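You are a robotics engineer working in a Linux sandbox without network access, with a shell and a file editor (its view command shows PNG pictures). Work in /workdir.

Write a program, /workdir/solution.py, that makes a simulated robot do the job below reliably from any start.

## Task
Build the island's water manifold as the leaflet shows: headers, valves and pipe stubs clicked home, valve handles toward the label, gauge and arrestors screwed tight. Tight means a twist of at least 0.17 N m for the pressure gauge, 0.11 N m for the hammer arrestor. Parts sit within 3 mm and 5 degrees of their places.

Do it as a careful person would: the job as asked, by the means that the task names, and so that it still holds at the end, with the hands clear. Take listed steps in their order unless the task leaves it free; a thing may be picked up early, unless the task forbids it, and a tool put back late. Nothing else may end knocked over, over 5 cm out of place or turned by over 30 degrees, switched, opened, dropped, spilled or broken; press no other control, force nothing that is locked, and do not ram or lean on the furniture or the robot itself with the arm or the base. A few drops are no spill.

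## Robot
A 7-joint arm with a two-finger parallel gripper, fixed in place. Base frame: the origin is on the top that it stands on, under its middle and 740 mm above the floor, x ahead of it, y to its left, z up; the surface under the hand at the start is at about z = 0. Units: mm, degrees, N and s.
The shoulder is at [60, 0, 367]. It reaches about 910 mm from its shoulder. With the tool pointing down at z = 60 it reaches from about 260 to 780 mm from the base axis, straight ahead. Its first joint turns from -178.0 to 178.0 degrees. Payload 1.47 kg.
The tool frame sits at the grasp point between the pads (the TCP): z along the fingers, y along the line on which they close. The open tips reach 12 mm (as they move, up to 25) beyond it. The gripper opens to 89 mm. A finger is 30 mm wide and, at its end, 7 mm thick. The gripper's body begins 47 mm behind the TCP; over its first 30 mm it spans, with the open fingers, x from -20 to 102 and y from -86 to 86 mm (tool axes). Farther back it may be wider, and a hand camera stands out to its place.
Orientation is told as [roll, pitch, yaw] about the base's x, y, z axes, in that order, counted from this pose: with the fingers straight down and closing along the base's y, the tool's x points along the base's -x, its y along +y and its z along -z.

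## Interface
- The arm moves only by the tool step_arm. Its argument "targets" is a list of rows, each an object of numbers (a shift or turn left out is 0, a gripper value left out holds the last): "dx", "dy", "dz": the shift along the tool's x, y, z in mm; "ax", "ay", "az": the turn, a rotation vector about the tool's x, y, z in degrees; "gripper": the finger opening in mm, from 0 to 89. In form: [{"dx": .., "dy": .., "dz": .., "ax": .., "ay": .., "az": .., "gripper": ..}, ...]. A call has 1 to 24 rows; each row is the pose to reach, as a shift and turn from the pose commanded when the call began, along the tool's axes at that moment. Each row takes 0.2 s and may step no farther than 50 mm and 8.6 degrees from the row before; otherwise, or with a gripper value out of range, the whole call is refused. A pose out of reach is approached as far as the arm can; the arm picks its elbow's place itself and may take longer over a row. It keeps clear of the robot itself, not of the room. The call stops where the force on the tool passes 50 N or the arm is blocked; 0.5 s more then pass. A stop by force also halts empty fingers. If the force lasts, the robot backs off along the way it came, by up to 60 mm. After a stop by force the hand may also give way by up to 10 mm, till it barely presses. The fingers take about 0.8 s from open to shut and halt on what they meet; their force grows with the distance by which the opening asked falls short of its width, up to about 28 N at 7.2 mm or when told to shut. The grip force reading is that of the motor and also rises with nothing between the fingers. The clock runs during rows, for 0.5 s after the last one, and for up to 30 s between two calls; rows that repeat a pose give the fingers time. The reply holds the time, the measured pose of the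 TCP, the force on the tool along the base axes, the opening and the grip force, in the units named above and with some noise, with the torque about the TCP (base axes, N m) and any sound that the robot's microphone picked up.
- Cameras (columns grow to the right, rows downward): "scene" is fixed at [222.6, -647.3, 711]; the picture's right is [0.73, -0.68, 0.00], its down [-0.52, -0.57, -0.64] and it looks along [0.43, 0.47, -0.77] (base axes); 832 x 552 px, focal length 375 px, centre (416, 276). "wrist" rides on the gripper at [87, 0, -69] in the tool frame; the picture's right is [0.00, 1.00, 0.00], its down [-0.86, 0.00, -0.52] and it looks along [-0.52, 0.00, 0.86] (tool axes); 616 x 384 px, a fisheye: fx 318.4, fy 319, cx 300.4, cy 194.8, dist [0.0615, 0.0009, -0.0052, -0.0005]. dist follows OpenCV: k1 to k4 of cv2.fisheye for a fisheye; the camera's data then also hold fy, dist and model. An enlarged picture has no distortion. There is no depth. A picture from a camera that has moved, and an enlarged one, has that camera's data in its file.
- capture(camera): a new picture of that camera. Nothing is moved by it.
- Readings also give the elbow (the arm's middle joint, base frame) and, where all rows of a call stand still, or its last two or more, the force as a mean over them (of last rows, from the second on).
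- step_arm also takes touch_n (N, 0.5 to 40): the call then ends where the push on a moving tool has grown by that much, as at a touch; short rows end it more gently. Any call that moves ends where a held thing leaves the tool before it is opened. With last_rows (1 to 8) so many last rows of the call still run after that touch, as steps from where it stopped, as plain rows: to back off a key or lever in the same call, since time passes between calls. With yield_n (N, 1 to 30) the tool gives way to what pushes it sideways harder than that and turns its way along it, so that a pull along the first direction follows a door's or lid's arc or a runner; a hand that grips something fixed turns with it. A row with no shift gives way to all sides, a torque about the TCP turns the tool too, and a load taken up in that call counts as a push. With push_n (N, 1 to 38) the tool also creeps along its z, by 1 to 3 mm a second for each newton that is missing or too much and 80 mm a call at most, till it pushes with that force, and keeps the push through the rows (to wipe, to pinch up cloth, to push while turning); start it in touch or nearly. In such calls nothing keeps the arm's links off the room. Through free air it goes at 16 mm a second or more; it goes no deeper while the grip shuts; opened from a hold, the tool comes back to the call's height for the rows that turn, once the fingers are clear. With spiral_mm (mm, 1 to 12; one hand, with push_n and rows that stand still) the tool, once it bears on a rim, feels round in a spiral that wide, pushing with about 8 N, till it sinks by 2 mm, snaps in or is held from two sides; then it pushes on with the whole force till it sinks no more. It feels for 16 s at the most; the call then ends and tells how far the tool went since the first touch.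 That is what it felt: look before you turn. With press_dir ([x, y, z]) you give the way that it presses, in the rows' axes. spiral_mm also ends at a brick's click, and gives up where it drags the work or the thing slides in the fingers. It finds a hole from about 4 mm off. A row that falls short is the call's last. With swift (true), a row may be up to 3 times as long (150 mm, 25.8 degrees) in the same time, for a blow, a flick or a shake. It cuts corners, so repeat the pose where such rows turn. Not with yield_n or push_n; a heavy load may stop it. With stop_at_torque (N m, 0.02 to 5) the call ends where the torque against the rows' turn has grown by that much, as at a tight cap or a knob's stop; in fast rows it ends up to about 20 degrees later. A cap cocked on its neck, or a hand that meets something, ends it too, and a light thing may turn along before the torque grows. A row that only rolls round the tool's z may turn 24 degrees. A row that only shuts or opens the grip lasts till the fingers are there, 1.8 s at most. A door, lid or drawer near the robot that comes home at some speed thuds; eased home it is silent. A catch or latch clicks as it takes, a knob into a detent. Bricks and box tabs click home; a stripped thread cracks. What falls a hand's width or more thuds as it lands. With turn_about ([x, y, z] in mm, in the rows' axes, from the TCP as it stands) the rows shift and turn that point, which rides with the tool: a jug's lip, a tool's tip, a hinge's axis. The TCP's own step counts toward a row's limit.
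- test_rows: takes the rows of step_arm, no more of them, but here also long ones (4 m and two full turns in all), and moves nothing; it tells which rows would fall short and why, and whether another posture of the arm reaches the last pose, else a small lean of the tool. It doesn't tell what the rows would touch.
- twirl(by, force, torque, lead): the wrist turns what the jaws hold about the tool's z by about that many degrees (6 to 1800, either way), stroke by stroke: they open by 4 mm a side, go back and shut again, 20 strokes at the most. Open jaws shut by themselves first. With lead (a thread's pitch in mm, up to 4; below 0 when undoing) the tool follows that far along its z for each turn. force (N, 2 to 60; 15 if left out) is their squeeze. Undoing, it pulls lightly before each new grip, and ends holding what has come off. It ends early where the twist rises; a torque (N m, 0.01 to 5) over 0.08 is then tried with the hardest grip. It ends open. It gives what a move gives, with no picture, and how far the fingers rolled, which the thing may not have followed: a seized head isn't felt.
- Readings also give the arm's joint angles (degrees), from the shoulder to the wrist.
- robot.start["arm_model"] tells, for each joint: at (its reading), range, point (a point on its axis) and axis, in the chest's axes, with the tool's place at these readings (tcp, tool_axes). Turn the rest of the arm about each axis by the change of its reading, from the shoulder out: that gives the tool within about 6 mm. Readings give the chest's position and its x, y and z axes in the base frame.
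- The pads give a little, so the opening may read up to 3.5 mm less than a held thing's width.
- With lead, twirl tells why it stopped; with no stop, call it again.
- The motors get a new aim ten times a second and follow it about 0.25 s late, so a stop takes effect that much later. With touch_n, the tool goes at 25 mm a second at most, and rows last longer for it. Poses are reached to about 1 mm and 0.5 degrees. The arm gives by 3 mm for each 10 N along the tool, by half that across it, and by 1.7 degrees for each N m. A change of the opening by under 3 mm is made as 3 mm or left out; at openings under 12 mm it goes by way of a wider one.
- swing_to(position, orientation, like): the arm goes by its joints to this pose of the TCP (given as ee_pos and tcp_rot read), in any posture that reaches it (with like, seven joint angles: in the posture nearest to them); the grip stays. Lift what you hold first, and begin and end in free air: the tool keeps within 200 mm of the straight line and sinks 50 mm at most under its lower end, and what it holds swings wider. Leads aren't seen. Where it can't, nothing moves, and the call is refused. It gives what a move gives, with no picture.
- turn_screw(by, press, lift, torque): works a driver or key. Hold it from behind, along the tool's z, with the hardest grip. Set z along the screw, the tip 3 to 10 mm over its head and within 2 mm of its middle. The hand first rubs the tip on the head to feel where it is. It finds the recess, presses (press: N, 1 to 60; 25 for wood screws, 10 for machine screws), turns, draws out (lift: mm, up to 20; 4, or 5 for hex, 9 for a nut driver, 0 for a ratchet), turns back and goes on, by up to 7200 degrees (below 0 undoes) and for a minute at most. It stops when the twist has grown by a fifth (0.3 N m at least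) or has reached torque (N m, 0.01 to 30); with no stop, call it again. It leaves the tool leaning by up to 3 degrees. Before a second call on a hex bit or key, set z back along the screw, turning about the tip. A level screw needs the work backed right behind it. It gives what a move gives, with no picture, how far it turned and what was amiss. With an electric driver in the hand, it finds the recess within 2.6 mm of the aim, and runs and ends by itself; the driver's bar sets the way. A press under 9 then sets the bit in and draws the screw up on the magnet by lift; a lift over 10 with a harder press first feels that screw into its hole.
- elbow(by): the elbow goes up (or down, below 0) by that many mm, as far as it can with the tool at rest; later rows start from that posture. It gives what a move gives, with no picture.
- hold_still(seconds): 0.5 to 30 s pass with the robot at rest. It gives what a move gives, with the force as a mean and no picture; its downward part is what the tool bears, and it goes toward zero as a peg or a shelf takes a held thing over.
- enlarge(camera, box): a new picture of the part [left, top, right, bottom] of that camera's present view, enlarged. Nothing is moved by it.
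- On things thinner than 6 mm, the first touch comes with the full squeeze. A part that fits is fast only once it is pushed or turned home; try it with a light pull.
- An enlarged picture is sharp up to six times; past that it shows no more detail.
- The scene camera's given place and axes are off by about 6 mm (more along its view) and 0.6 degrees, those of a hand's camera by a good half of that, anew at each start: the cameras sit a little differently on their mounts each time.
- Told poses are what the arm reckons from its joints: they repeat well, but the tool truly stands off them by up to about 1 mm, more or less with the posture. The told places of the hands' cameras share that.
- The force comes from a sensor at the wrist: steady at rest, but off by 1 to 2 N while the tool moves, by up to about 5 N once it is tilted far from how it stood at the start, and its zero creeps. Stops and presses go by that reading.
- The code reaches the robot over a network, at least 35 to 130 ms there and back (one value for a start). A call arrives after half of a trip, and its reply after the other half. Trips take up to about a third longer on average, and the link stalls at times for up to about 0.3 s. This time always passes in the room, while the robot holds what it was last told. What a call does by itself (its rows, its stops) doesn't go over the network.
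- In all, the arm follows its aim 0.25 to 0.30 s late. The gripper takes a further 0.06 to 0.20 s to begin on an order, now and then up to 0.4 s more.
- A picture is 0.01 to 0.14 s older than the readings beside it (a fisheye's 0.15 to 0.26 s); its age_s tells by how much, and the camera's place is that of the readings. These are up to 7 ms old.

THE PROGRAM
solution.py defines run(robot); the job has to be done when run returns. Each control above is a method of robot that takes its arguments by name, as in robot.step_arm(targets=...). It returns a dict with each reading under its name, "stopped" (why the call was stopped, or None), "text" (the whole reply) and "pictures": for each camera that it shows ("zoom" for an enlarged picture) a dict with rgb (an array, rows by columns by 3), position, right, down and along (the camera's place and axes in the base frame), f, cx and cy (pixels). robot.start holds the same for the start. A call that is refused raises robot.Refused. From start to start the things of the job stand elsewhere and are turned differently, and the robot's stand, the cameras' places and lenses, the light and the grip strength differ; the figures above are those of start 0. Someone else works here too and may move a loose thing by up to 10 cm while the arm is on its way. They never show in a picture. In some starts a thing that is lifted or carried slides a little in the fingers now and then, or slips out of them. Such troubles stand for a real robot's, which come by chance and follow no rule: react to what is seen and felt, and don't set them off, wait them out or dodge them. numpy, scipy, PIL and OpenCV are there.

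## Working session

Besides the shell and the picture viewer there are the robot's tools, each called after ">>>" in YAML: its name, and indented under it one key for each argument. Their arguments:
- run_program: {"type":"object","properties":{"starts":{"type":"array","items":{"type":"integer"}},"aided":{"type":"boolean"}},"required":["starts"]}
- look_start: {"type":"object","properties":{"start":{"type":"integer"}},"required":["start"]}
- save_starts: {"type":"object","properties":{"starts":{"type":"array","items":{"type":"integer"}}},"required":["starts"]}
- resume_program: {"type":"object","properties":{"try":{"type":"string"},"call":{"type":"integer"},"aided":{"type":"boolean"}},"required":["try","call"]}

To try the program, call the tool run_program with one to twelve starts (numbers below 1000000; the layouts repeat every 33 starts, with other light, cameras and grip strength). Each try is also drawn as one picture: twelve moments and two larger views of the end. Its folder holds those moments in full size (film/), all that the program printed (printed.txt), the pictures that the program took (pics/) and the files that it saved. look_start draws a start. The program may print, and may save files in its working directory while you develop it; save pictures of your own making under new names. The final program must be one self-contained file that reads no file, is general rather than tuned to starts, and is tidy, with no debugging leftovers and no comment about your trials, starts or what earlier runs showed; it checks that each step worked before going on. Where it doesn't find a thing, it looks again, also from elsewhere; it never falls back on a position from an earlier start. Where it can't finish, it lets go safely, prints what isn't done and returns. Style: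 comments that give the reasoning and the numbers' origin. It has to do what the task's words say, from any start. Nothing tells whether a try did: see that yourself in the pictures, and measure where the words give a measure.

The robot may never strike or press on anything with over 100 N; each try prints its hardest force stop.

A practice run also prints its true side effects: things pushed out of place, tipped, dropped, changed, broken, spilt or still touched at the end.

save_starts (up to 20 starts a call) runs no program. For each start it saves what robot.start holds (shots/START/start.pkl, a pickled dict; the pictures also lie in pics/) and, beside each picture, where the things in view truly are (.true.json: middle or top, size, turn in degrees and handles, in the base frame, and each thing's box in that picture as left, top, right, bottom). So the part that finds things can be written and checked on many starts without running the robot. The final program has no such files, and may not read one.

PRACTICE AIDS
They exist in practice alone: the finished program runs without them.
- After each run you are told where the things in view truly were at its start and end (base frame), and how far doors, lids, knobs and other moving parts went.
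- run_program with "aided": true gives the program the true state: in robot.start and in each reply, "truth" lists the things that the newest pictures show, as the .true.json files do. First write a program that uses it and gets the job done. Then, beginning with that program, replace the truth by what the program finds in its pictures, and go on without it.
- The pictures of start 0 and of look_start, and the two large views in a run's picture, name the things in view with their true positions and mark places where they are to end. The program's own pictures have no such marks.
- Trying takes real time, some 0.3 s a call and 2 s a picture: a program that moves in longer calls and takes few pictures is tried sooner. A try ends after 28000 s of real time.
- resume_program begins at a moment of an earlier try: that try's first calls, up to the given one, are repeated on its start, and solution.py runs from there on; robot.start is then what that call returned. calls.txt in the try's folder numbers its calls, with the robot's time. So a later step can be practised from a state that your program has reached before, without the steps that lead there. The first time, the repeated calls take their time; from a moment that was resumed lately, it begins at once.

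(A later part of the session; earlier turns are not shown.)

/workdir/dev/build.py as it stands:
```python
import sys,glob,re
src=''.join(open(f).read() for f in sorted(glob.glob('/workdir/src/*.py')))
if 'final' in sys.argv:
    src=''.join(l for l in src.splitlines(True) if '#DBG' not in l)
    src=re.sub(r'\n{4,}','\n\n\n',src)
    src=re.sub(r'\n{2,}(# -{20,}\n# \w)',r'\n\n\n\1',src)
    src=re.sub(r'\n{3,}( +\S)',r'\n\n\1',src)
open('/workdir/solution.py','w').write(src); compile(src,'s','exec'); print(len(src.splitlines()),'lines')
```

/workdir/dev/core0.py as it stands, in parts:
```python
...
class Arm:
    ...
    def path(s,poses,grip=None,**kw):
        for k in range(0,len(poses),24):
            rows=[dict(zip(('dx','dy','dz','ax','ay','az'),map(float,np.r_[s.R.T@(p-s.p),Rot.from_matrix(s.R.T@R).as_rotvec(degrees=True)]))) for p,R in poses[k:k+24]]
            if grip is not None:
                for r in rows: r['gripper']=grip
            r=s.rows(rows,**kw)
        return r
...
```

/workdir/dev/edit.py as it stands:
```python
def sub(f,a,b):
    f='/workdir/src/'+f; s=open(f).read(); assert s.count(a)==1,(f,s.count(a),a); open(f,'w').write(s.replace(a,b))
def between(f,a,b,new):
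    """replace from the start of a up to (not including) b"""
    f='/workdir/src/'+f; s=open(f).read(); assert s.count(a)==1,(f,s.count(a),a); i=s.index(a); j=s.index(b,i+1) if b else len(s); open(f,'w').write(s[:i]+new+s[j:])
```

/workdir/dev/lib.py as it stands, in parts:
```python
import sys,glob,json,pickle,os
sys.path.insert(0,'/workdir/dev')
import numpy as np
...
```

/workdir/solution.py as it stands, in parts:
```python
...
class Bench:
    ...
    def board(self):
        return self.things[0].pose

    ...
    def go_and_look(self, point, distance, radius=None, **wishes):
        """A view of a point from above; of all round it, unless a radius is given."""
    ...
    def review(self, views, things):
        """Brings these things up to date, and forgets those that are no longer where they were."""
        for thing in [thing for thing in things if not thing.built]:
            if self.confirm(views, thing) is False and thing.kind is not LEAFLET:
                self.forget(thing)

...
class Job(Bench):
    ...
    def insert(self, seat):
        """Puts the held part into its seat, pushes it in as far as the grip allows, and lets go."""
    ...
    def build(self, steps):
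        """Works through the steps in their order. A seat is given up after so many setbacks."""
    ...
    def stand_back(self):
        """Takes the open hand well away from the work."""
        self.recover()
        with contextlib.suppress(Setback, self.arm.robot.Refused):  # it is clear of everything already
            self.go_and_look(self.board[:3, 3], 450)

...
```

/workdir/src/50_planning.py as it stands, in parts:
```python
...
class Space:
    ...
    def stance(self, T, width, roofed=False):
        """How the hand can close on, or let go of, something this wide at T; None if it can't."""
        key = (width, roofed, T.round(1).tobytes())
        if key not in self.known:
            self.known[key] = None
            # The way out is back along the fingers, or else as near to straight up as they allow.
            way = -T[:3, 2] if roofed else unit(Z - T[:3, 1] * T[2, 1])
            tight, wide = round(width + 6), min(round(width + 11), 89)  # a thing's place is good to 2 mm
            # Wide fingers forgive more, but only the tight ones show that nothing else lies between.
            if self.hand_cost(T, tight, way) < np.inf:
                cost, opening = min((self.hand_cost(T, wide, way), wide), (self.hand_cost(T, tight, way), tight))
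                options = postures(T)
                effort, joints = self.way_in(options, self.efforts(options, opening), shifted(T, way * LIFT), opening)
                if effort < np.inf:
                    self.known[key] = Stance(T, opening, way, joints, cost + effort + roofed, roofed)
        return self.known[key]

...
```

```bash
cd /workdir; grep -v candidate runs/084_start953212/log.txt | cut -c1-220; grep -n "" runs/084_start953212/trace.txt | sed -n 20,62p | cut -c1-230
```

```text
lost sight of blue stub [739.4 -65.5  46.6]
found blue stub 1 of 1 [375.  -0.  26.]
plan blue stub [373.4   1.2  25.8] None t 1731.50
  layover (np.float64(7.9), array([ 429.7, -406.8,    8. ]))
  pick blue stub [373.2   1.6  25.7] alone d=[-0.1  0.5  0. ] r=[-138.2  115.3   -1.1] both d=[-0.2  0.3 -0.1] r=[-138.1  115.4   -1.5]
  gripped 15.60 of 16 aim [-0.4  0.4 -0.2] F [-1.6 -1.6  1.8] tilt 54.56 open 22
   ! 1759.10 step_arm {'touch_n': 20} {'stopped': 'stopped in row 6: the held thing left the tool; the commanded pose is now the measured one'}
SETBACK blue stub the part slipped out of the fingers t 1759.10
lost sight of blue stub [392.7 -14.5  43.1]
found blue stub 1 of 1 [388.  -7.  26.]
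plan blue stub [389.   -6.7  25.6] 4.08 t 1779.00
  pick blue stub [389.5  -6.8  25.8] alone d=[ 0.7 -0.1  0.2] r=[-139.3  114.    -0.5] both d=[ 0.5 -0.1  0.1] r=[-139.4  113.9   -0.5]
  gripped 15.60 of 16 aim [-0.  -0.1 -0.3] F [-1.4 -1.1  1.5] tilt 39.84 open 22
   ! 1795.40 step_arm  {'stopped': 'stopped in row 2: the held thing left the tool; the commanded pose is now the measured one'}
SETBACK blue stub the part slipped out of the fingers t 1795.40
lost sight of blue stub [425.  -34.7  79.8]
  measure blue stub 1 0.02 d=[ 0.   0.1 -0. ] r=[-0.1  0.   0. ]
  measure blue stub 2 0.01 d=[ 0.1  1.4 -0. ] r=[-1.6  0.1  0. ]
  measure blue stub 3 0.03 d=[-0.   1.7 -0. ] r=[-2. -0. -0.]
  cocked blue stub 0.11 d=[-6.1 -7.9 17.8] r=[11.1 -8.8 -1.2]
found blue stub 1 of 1 [454. -60.   8.]
plan blue stub [ 634.5 -235.5   48. ] 0.86 t 1836.20
  pick blue stub [ 632.9 -233.2   47.9] alone d=[-1.5  2.3 -0.1] r=[-0.2 -0.2  1.1] both d=[-1.5  2.3 -0.1] r=[-0.2 -0.1  0.2]
  gripped 15.60 of 16 aim [ 0.4 -0.5  0.4] F [ 0.1 -1.9  2.2] tilt 19.94 open 22
  sight blue valve 0.69 d=[-0.6 -1.3  0.1] r=[0. 0. 0.]
  hold blue stub still 79.46 0.83 d=[ 0.1 -0.4 -0.4] r=[0.  0.1 0. ]
  insert blue stub of 20 [0. 0.] F [ 0.2 -0.4 -0.2] [ 0.  -0.2  4. ] d=[ 0.  -0.2  4. ] r=[-0.1  0.1 -0.1] tilt 19.97
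   ! 1895.90 step_arm  {'heard': 'snap'}
  pushed d=[-0.6 -0.6  0.4] r=[-0.  -0.1 -0.1] [-0.7  1.  12.7] 1
  measure blue stub 1 0.95 d=[ 0.4 -0.4 -0.2] r=[ 0.6  0.3 -0. ]
  lean [ 0.5 -0.8  0. ]
  measure blue valve 1 0.92 d=[-0.1  1.   0.2] r=[ 0.2  0.2 -0.8]
  spin -0.78
DONE blue stub t 1917.20 cpu 57.00
END t 1920.50 cpu 57.14 MB 191
20:1750.70 step_arm 1  [449.5 -62.4  87.7] e [-0.1  0.1  0.2] F [-1.8 -1.6  1.6] M [  2. -29. -32.] w 21.90 q [ -42   54   27   92   -1   88 -154] 
21:1752.90 step_arm 8 {'touch_n': 6} [426.2 -42.4  65.4] e [ 0.5 -0.1 -0.1] F [-1.7 -1.5  1.5] M [  1. -28. -29.] w 21.90 q [ -42   53   27  100   -1   82 -154] 
22:1756.10 step_arm 13 {'touch_n': 5} [405.2 -25.6  47.1] e [-0.5 -0.1  0.2] F [-1.6 -1.4  1.7] M [ -1. -28. -28.] w 21.90 q [ -42   53   27  106   -1   76 -154] 
23:1757.30 step_arm 1  [405.4 -25.8  47.2] e [-0.3 -0.3  0.3] F [-1.6 -1.6  1.8] M [  0. -29. -29.] w 15.60 q [ -42   53   27  106   -1   76 -154] 
24:1759.10 step_arm 6 {'touch_n': 20} [424.8 -41.5  64.5] e [ 0.4 -0.3  0.2] F [-1.8 -1.1  1.6] M [ -4. -29. -26.] w 0.00 q [ -42   53   27  100   -1   81 -154] {'stopped': 'stopped in row 6: the held thing left the tool; the comm
25:1762.50 step_arm 12 {'touch_n': 15} [424.6 -41.  134.1] e [-0.2  0.6 -0.4] F [-1.9 -1.4  1.6] M [ -1. -29. -29.] w 0.00 q [ -44   44   30  103    2   88 -153] 
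26:1763.80 step_arm 1  [424.7 -41.1 133.9] e [-0.1  0.5 -0.6] F [-1.9 -1.3  1.7] M [ -1. -29. -29.] w 20.10 q [ -44   44   30  103    2   88 -153] 
27:1765.50 swing_to   [420.2 -41.8 275.4] e [ 0.   0.1 -0.6] F [-1.6 -1.1  1.4] M [  5. -25. -16.] w 20.10 q [ -24    5    8  120   14   83 -156] 
28:1767.00 step_arm 1  [420.2 -42.  275.8] e [ 0.  -0.1 -0.2] F [-1.3 -1.   1.4] M [  2. -23. -13.] w 88.70 q [ -24    5    8  120   14   83 -156] 
29:1768.00 hold_still   [420.2 -42.  275.8] e [ 0.  -0.1 -0.2] F [-1.3 -1.   1.4] M [  6. -23. -15.] w 88.70 q [ -24    5    8  120   14   83 -156] 
30:1771.50 swing_to   [395.2 -72.7 177.5] e [ 0.4 -0.3  0.5] F [-1.2 -1.9  1.9] M [  1. -26. -26.] w 88.70 q [ -54   31   32  114    5   85 -155] 
31:1772.90 swing_to   [413.4 -99.4 172.5] e [ 0.6 -0.6  0.1] F [-1.4 -3.   2.9] M [-16. -21. -32.] w 88.70 q [ -84   57   58  108   -4   87 -154] 
32:1773.80 swing_to   [413.  -99.2 104.7] e [ 0.4  0.1 -0.2] F [-1.5 -2.8  3.5] M [-24. -26. -34.] w 88.70 q [ -80   64   52  105   -8   82 -156] 
33:1774.90 hold_still   [413.  -99.1 104.8] e [ 0.4  0.2 -0.1] F [-1.3 -2.8  3.2] M [-22. -23. -30.] w 88.70 q [ -80   64   52  105   -8   82 -156] 
34:1776.90 swing_to   [439.8 -58.2 193.1] e [ 0.8  0.1 -0.1] F [-1.8 -1.6  1.7] M [  0. -29. -29.] w 88.70 q [ -40   32   23  104   10   89 -155] 
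35:1777.90 swing_to   [440.1 -58.9 125.6] e [0.3 0.1 0. ] F [-1.8 -1.5  1.6] M [  1. -29. -28.] w 88.70 q [ -39   40   21  104    8   82 -156] 
36:1779.00 hold_still   [440.2 -58.9 125.6] e [0.4 0.1 0. ] F [-1.7 -1.4  1.8] M [ -3. -28. -25.] w 88.70 q [ -39   40   21  104    8   82 -156] 
37:1781.90 step_arm 1  [440.2 -58.9 125.6] e [0.4 0.1 0. ] F [-1.7 -1.4  1.8] M [ -1. -29. -27.] w 49.60 q [ -39   40   21  104    8   82 -156] 
38:1783.00 swing_to   [450.5 -56.6 102.7] e [ 0.4  0.  -0. ] F [-1.6 -1.1  1. ] M [  6. -25. -20.] w 49.60 q [ -38   39   23  109    2   72 -156] 
39:1784.10 hold_still   [450.4 -56.6 102.8] e [0.3 0.  0.1] F [-1.6 -1.   1.2] M [  5. -27. -21.] w 49.60 q [ -38   39   23  109    2   72 -156] 
40:1785.60 step_arm 1  [450.5 -56.6 102.8] e [0.4 0.  0.1] F [-1.7 -1.1  1.2] M [  4. -26. -20.] w 21.60 q [ -38   39   23  109    2   72 -156] 
41:1787.80 step_arm 8 {'touch_n': 6} [432.4 -41.2  73.5] e [ 0.7  0.1 -0.1] F [-1.8 -1.2  1.4] M [  5. -29. -20.] w 21.60 q [ -37   40   23  114    1   66 -156] 
42:1791.10 step_arm 13 {'touch_n': 5} [415.8 -28.1  48.8] e [-0.   0.2 -0.2] F [-1.3 -1.   1.3] M [  4. -23. -17.] w 21.60 q [ -37   41   23  117    1   61 -155] 
43:1792.30 step_arm 1  [415.9 -28.2  48.8] e [ 0.1  0.1 -0.2] F [-1.4 -1.1  1.5] M [  5. -24. -19.] w 15.60 q [ -37   41   23  117    1   61 -155] 
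44:1794.10 step_arm 6 {'touch_n': 20} [431.4 -40.   72.3] e [0.7 0.5 0.3] F [-1.7 -1.2  1.3] M [  4. -27. -21.] w 15.60 q [ -37   40   23  114    1   66 -155] 
45:1795.40 step_arm 2  [451.2 -56.1 103. ] e [0.6 0.6 0.3] F [-1.6 -1.2  1.5] M [  4. -27. -21.] w 0.00 q [ -38   39   24  109    1   72 -156] {'stopped': 'stopped in row 2: the held thing left the tool; the commanded pose is now 
46:1798.80 step_arm 12 {'touch_n': 15} [451.3 -55.9 173.4] e [0.  0.1 0.4] F [-1.8 -1.2  1.3] M [  6. -28. -21.] w 0.00 q [ -40   30   26  109    4   80 -155] 
47:1800.10 step_arm 1  [451.1 -55.7 173.2] e [-0.2  0.3  0.2] F [-1.6 -1.1  1.3] M [  2. -28. -20.] w 20.10 q [ -40   30   26  109    4   80 -155] 
48:1801.60 swing_to   [416.1 -32.6 237.4] e [ 0.4 -0.5  0.3] F [-1.7 -0.9  1. ] M [  2. -22. -23.] w 20.10 q [ -10   36   -3   92   10  113 -148] 
49:1803.30 step_arm 1  [416.2 -32.5 237.3] e [ 0.5 -0.4  0.2] F [-2.1 -0.7  0.6] M [  2. -22. -23.] w 88.70 q [ -10   36   -3   92   10  113 -148] 
50:1804.40 hold_still   [416.2 -32.5 237.3] e [ 0.5 -0.4  0.2] F [-2.1 -0.7  0.7] M [  1. -21. -21.] w 88.70 q [ -10   36   -3   92   10  113 -148] 
51:1805.80 swing_to   [375.7 -32.1 179. ] e [ 0.2  0.  -0.8] F [-2.4 -0.6  0.8] M [  0. -24. -20.] w 88.70 q [ -17   36    5  104    7  101 -147] 
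52:1806.80 hold_still   [376.  -32.  179.4] e [ 0.5  0.1 -0.4] F [-2.3 -0.5  0.9] M [ -1. -23. -18.] w 88.70 q [ -17   36    5  104    7  101 -147] 
53:1808.50 swing_to   [326.5 -65.9 217.7] e [-0.5  0.1 -0.6] F [-1.5 -2.2  1.7] M [  4. -23. -29.] w 88.70 q [ -24    9   -6  132   20   86 -154] 
54:1809.90 swing_to   [291.1 -67.7 230.1] e [ 0.7 -0.1 -0.3] F [-0.2 -3.4  3.6] M [-3. 10.  6.] w 88.70 q [ -29  -18  -20  158   33   70 -160] 
55:1811.00 hold_still   [291.3 -67.8 230.1] e [ 0.9 -0.2 -0.3] F [-0.3 -3.4  3.5] M [-4. 10.  6.] w 88.70 q [ -29  -18  -20  158   33   70 -160] 
56:1818.20 swing_to   [424.1 -74.1 276. ] e [-0.9 -0.6  0. ] F [-0.3 -2.1  2.6] M [ 6. -2. -5.] w 88.70 q [ -29   -5    2  133   29   70 -132] 
57:1819.30 hold_still   [424.2 -74.1 275.9] e [-0.8 -0.6 -0.1] F [-0.4 -2.2  2.6] M [ 8. -1. -4.] w 88.70 q [ -29   -5    2  133   29   70 -132] 
58:1835.10 swing_to   [ 605.8 -262.9  165.6] e [-0.  -0.   0.1] F [ 0.1 -3.   2.6] M [24. 18. 15.] w 88.70 q [ -39   35    5  100   40   46 -108] 
59:1836.20 hold_still   [ 606.2 -262.4  165.5] e [ 0.4  0.5 -0. ] F [ 0.3 -2.9  2.6] M [22. 19. 15.] w 88.70 q [ -39   35    5  100   40   46 -108] 
60:1850.50 step_arm 1  [ 606.2 -262.4  165.6] e [0.4 0.5 0.1] F [ 0.3 -2.9  2.6] M [24. 19. 16.] w 50.00 q [ -39   35    5  100   40   46 -108] 
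61:1852.30 swing_to   [ 607.5 -258.5  162.9] e [-0.6  0.6 -0.4] F [ 0.2 -2.8  2.5] M [24. 17. 14.] w 50.00 q [-37  34   6 101  36  43 -63] 
62:1854.10 swing_to   [ 611.4 -254.5  162.6] e [-0.   0.4  0.4] F [ 0.1 -2.1  2.3] M [18. 15.  8.] w 50.00 q [-36  34   6 102  33  40 -19] 
```

View /workdir/runs/084_start953212/film.png

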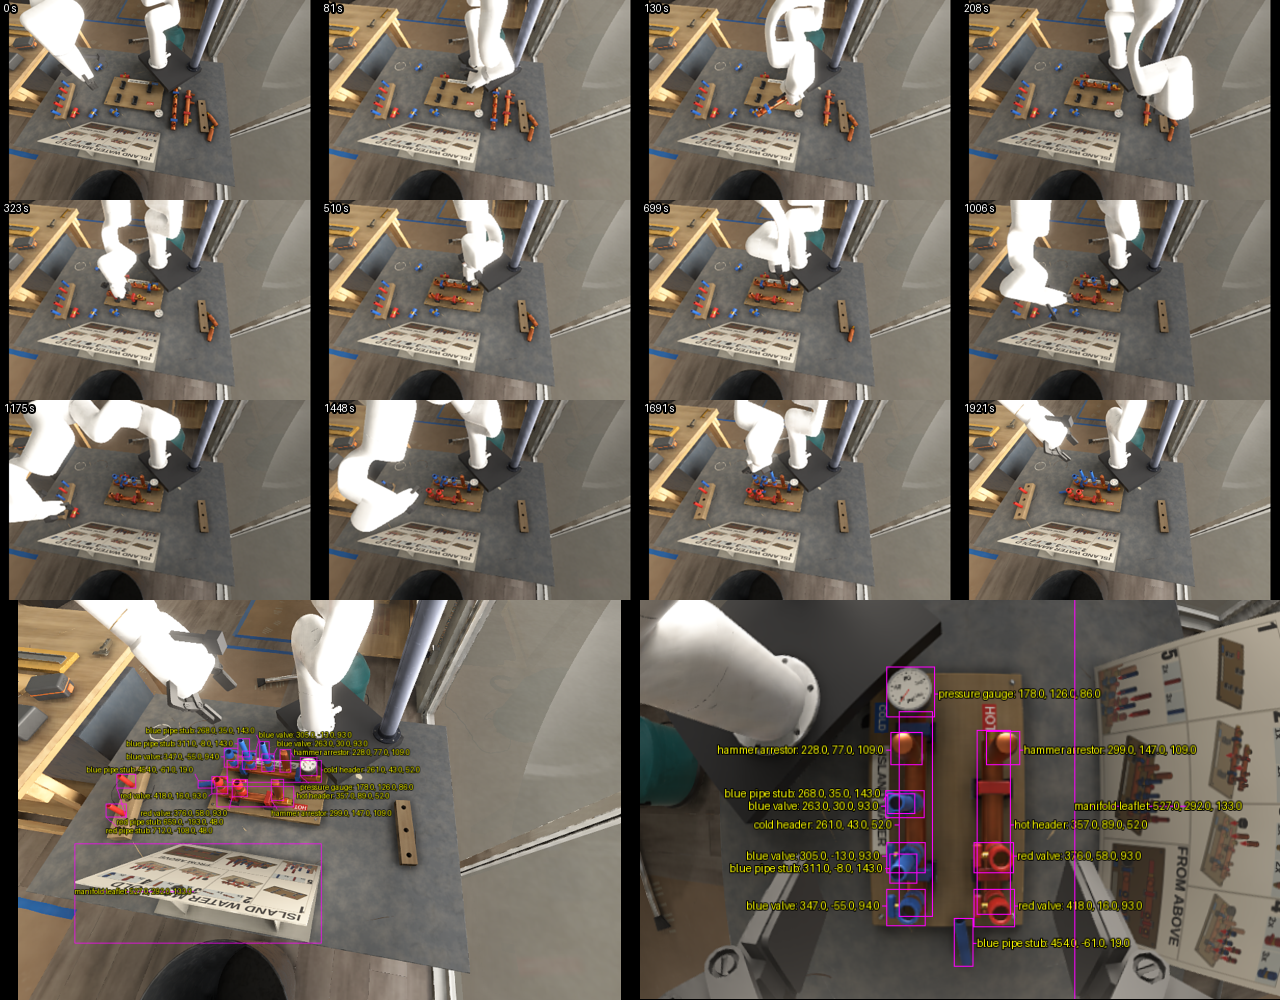

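```bash
cd /workdir && cat > RESUME <<'E'
/workdir/dev/state_953212.pkl
job.scene_usable = False
stubs = [t for t in job.things if t.kind.name == "stub" and not t.built]
job.review([job.go_and_look(np.array([687., -151, 40]), 330)], stubs)
job.traces[:] = [job.board[:3, 3] * (1, 1, 0)]
job.build([[seats[11:13]]])
job.stand_back()
print([(s.done, s.setbacks, s.trouble) for s in seats[11:13]])
E
python3 - <<'E'
import sys; sys.path.insert(0,'/workdir/dev')
from edit import *
sub('50_planning.py','cost + effort + roofed, roofed)','cost + effort + (1 if roofed else 0), roofed)')
E
python3 dev/build.py; awk 'length>120 && !/#DBG/' solution.py
```

```text
2922 lines
```

>>> resume_program:
  try: "083_start953212"
  call: 1059

```text
start 953212: the program ran to its end; ended at 1967 s after 154 calls; force stops 0; side effects: none; picture: runs/085_start953212/film.png
truly, at the start (base frame, mm): cold header middle [140.0, 290.0, 31.0], turned 47.0 degrees; hot header middle [80.0, 354.0, 20.0], turned -136.0 degrees; hammer arrestor middle [16.0, 487.0, 13.0], turned -7.0 degrees; hammer arrestor middle [83.0, 544.0, 13.0], turned -151.0 degrees; pressure gauge middle [259.0, 284.0, 26.0], turned 120.0 degrees; blue valve middle [462.0, 105.0, 13.0], turned 23.0 degrees; blue valve middle [398.0, -285.0, 13.0], turned -63.0 degrees; blue valve middle [574.0, 39.0, 13.0], turned -57.0 degrees; red valve middle [664.0, -32.0, 13.0], turned -40.0 degrees; red valve middle [279.0, -104.0, 15.0], turned 51.0 degrees; blue pipe stub middle [632.0, -236.0, 48.0], turned -32.0 degrees; blue pipe stub middle [685.0, -151.0, 48.0], turned -32.0 degrees; blue pipe stub middle [738.0, -66.0, 48.0], turned -32.0 degrees; red pipe stub middle [658.0, -193.0, 48.0],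 turned -32.0 degrees; red pipe stub middle [711.0, -108.0, 48.0], turned -32.0 degrees; manifold leaflet middle [527.0, 292.0, 133.0], turned -45.0 degrees
truly, at the end (base frame, mm): cold header middle [261.0, 43.0, 52.0], turned -45.0 degrees; hot header middle [357.0, 89.0, 52.0], turned -45.0 degrees; hammer arrestor middle [228.0, 77.0, 109.0], turned 109.0 degrees; hammer arrestor middle [299.0, 147.0, 109.0], turned -9.0 degrees; pressure gauge middle [178.0, 126.0, 86.0], turned 56.0 degrees; blue valve middle [305.0, -13.0, 93.0], turned -46.0 degrees; blue valve middle [263.0, 30.0, 93.0], turned -44.0 degrees; blue valve middle [348.0, -55.0, 93.0], turned -43.0 degrees; red valve middle [376.0, 58.0, 93.0], turned -44.0 degrees; red valve middle [418.0, 16.0, 93.0], turned -46.0 degrees; blue pipe stub middle [353.0, -50.0, 143.0], turned -155.0 degrees; blue pipe stub middle [311.0, -7.0, 143.0], turned 25.0 degrees; blue pipe stub middle [268.0, 35.0, 143.0], turned -148.0 degrees; red pipe stub middle [659.0, -193.0, 48.0], turned -32.0 degrees; red pipe stub middle [713.0, -108.0, 48.0], turned -32.0 degrees; manifold leaflet middle [527.0, 292.0, 133.0], turned -45.0 degrees
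[(True, 0, 'the work has not come that far'), (True, 0, 'the work has not come that far')]
```

```bash
cd /workdir && grep -v candidate runs/085_start953212/log.txt | cut -c1-170; mv RESUME dev/resume_953212.txt; python3 dev/build.py final && python3 dev/lint.py && cp solution.py dev/final_v7.py && cp -r src dev/src_v7 && diff dev/final_v6.py solution.py; md5sum solution.py; ls RESUME; python3 - <<'E'
import glob
tried={int(d.split('start')[1]) for d in glob.glob('/workdir/runs/*_start*')}
v6=[36303,121721,207081,292160,373473,458715,540228,621951,706224,788298,869943,953212]
print(sorted(s%33 for s in v6))
new=[18437,104651,216803,318977,431209,527743,639581,748013,853357,967421]
print([(s,s%33,s in tried) for s in new])
E
```

```text
lost sight of blue stub [739.4 -65.5  46.6]
found blue stub 1 of 1 [375.  -0.  26.]
plan blue stub [373.3   1.5  25.7] 5.79 t 1731.30
  layover (np.float64(11.6), array([ 429.7, -406.8,   40. ]))
  pick blue stub [373.2   1.7  25.7] alone d=[0.1 0.3 0.1] r=[-138.2  115.2   -1.4] both d=[-0.   0.2 -0.1] r=[-138.1  115.3   -1.9]
  gripped 15.60 of 16 aim [ 0.4  0.3 -0.3] F [-1.8 -1.4  2. ] tilt 54.40 open 22
  sight blue valve 0.71 d=[-0.6 -1.4  0.1] r=[0. 0. 0.]
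  hold blue stub still 79.99 0.89 d=[ 0.   0.1 -0.3] r=[ 0.2 -0.1 -0. ]
  insert blue stub of 20 [0. 0.] F [ 0.1 -0.   0. ] [ 0.2 -0.3  3.6] d=[ 0.2 -0.3  3.6] r=[ 0.3 -0.1  0.1] tilt 35.09
   ! 1794.30 step_arm  {'heard': 'snap'}
  pushed d=[-0.6  0.2  1.2] r=[0.  0.1 0.1] [ 2.1  0.9 18.9] 1
  measure blue stub 1 0.98 d=[-1.5  0.7  0.1] r=[-0.3 -1.3 -0. ]
  lean [-2.4  1.   0. ]
  swivel 0 tilt 20.00 w 15.60 [-1.1  0.2 -0.3]
  measure blue stub 1 0.98 d=[-1.3  0.7  0.1] r=[-0.3 -1.  -0. ]
  lean [-2.1  0.9  0. ]
  measure blue valve 1 0.84 d=[-0.9  2.   0.6] r=[-0.1  0.1 -0.7]
  spin -0.68
DONE blue stub t 1852.00 cpu 29.45
plan blue stub [ 632.5 -235.6   48. ] 0.82 t 1871.40
  pick blue stub [ 635.2 -235.2   47.9] alone d=[ 2.8  0.4 -0.1] r=[-0.   0.2  0.3] both d=[ 2.8  0.4 -0.1] r=[0.  0.1 1.3]
  gripped 16.00 of 16 aim [-0.   0.2 -0.6] F [-0.3 -0.2  0.2] tilt 20.05 open 27
  sight blue valve 0.64 d=[-2.5 -0.6  0.1] r=[0. 0. 0.]
  hold blue stub still 58.27 0.71 d=[-0.4  0.3 -0.2] r=[ 0.4  0.6 -0. ]
  hold blue stub slid 57.98 0.68 d=[-3.5  2.  -1.9] r=[-0.8 -1.8 -0. ]
  insert blue stub of 20 [0. 0.] F [-0.1 -0.1 -0.1] [ 0.2 -0.1  3.5] d=[ 0.2 -0.1  3.5] r=[0.1 0.1 0.1] tilt 19.67
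   ! 1932.40 step_arm  {'heard': 'snap'}
  pushed d=[-0.2 -0.1  0.8] r=[-0.  -0.4  0.1] [ 2.2 -1.1 10.6] 1
  measure blue stub 1 0.95 d=[-0.7 -0.2 -0.1] r=[ 0.3 -0.7  0. ]
  lean [-1.2 -0.4  0. ]
  measure blue valve 1 0.41 d=[-0.1  0.   0. ] r=[ 0.1 -0.   0.6]
  measure blue valve 2 0.83 d=[-0.7  0.4  0.5] r=[0.2 0.2 0.7]
  spin 0.66
DONE blue stub t 1958.20 cpu 63.21
END t 1966.40 cpu 63.37 MB 171
2823 lines
undefined set()
1263c1263,1264
< # stay on the cuff, over the handle. A stub's last hold is for one whose end alone can be reached.
---
> # stay on the cuff, over the handle. A stub's last two holds are for one whose end alone can be
> # reached; of one that lies, the slanting pads then cover the last 9 or 5 mm.
1267c1268,1269
<     "stub": (16, [(0, 27, 0), (20, 25, 0.2), (35, 22, 0.4), (50, 18, 0.6), (60, 12, 0.8), (90, 0, 1), (30, 33, 2.5)]),
---
>     "stub": (16, [(0, 27, 0), (20, 25, 0.2), (35, 22, 0.4), (50, 18, 0.6), (60, 12, 0.8), (90, 0, 1),
>                   (30, 26, 1.5), (30, 30, 4)]),
1397c1399
<     def __init__(self, tool, opening, way, joints, cost):
---
>     def __init__(self, tool, opening, way, joints, cost, roofed):
1398a1401
>         self.roofed = roofed  # the hand has no room to rise here
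1465c1468
<     def stance(self, T, width):
---
>     def stance(self, T, width, roofed=False):
1467c1470
<         key = (width, T.round(1).tobytes())
---
>         key = (width, roofed, T.round(1).tobytes())
1470c1473,1474
<             way = unit(Z - T[:3, 1] * T[2, 1])  # as near to straight up as the fingers allow
---
>             # The way out is back along the fingers, or else as near to straight up as they allow.
>             way = -T[:3, 2] if roofed else unit(Z - T[:3, 1] * T[2, 1])
1478c1482
<                     self.known[key] = Stance(T, opening, way, joints, cost + effort)
---
>                     self.known[key] = Stance(T, opening, way, joints, cost + effort + (1 if roofed else 0), roofed)
1498c1502
<         best = None
---
>         best, lying_stub = None, thing.kind.name == "stub" and abs(thing.pose[2, 2]) < 0.2
1504a1509,1510
>             if lying_stub and not pick:  # between the rows, the fingers can still pass under the handles
>                 pick = self.stance(thing.pose @ grasp.pose, grasp.width, roofed=True)
2209c2215
<         arm.move(shifted(T, sum(exit_shifts[-1:]) + Z * 30), 5, touch_n=20)
---
>         arm.move(shifted(T, sum(exit_shifts[-1:]) + (stance.way if stance.roofed else Z) * 30), 5, touch_n=20)
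b618a8fc0fab6e8953f85f88136b66df  solution.py
[0, 3, 6, 7, 11, 12, 15, 17, 18, 24, 27, 30]
[(18437, 23, False), (104651, 8, False), (216803, 26, False), (318977, 32, False), (431209, 31, False), (527743, 7, False), (639581, 8, False), (748013, 2, False), (853357, 10, False), (967421, 26, False)]
ls: cannot access 'RESUME': No such file or directory
```

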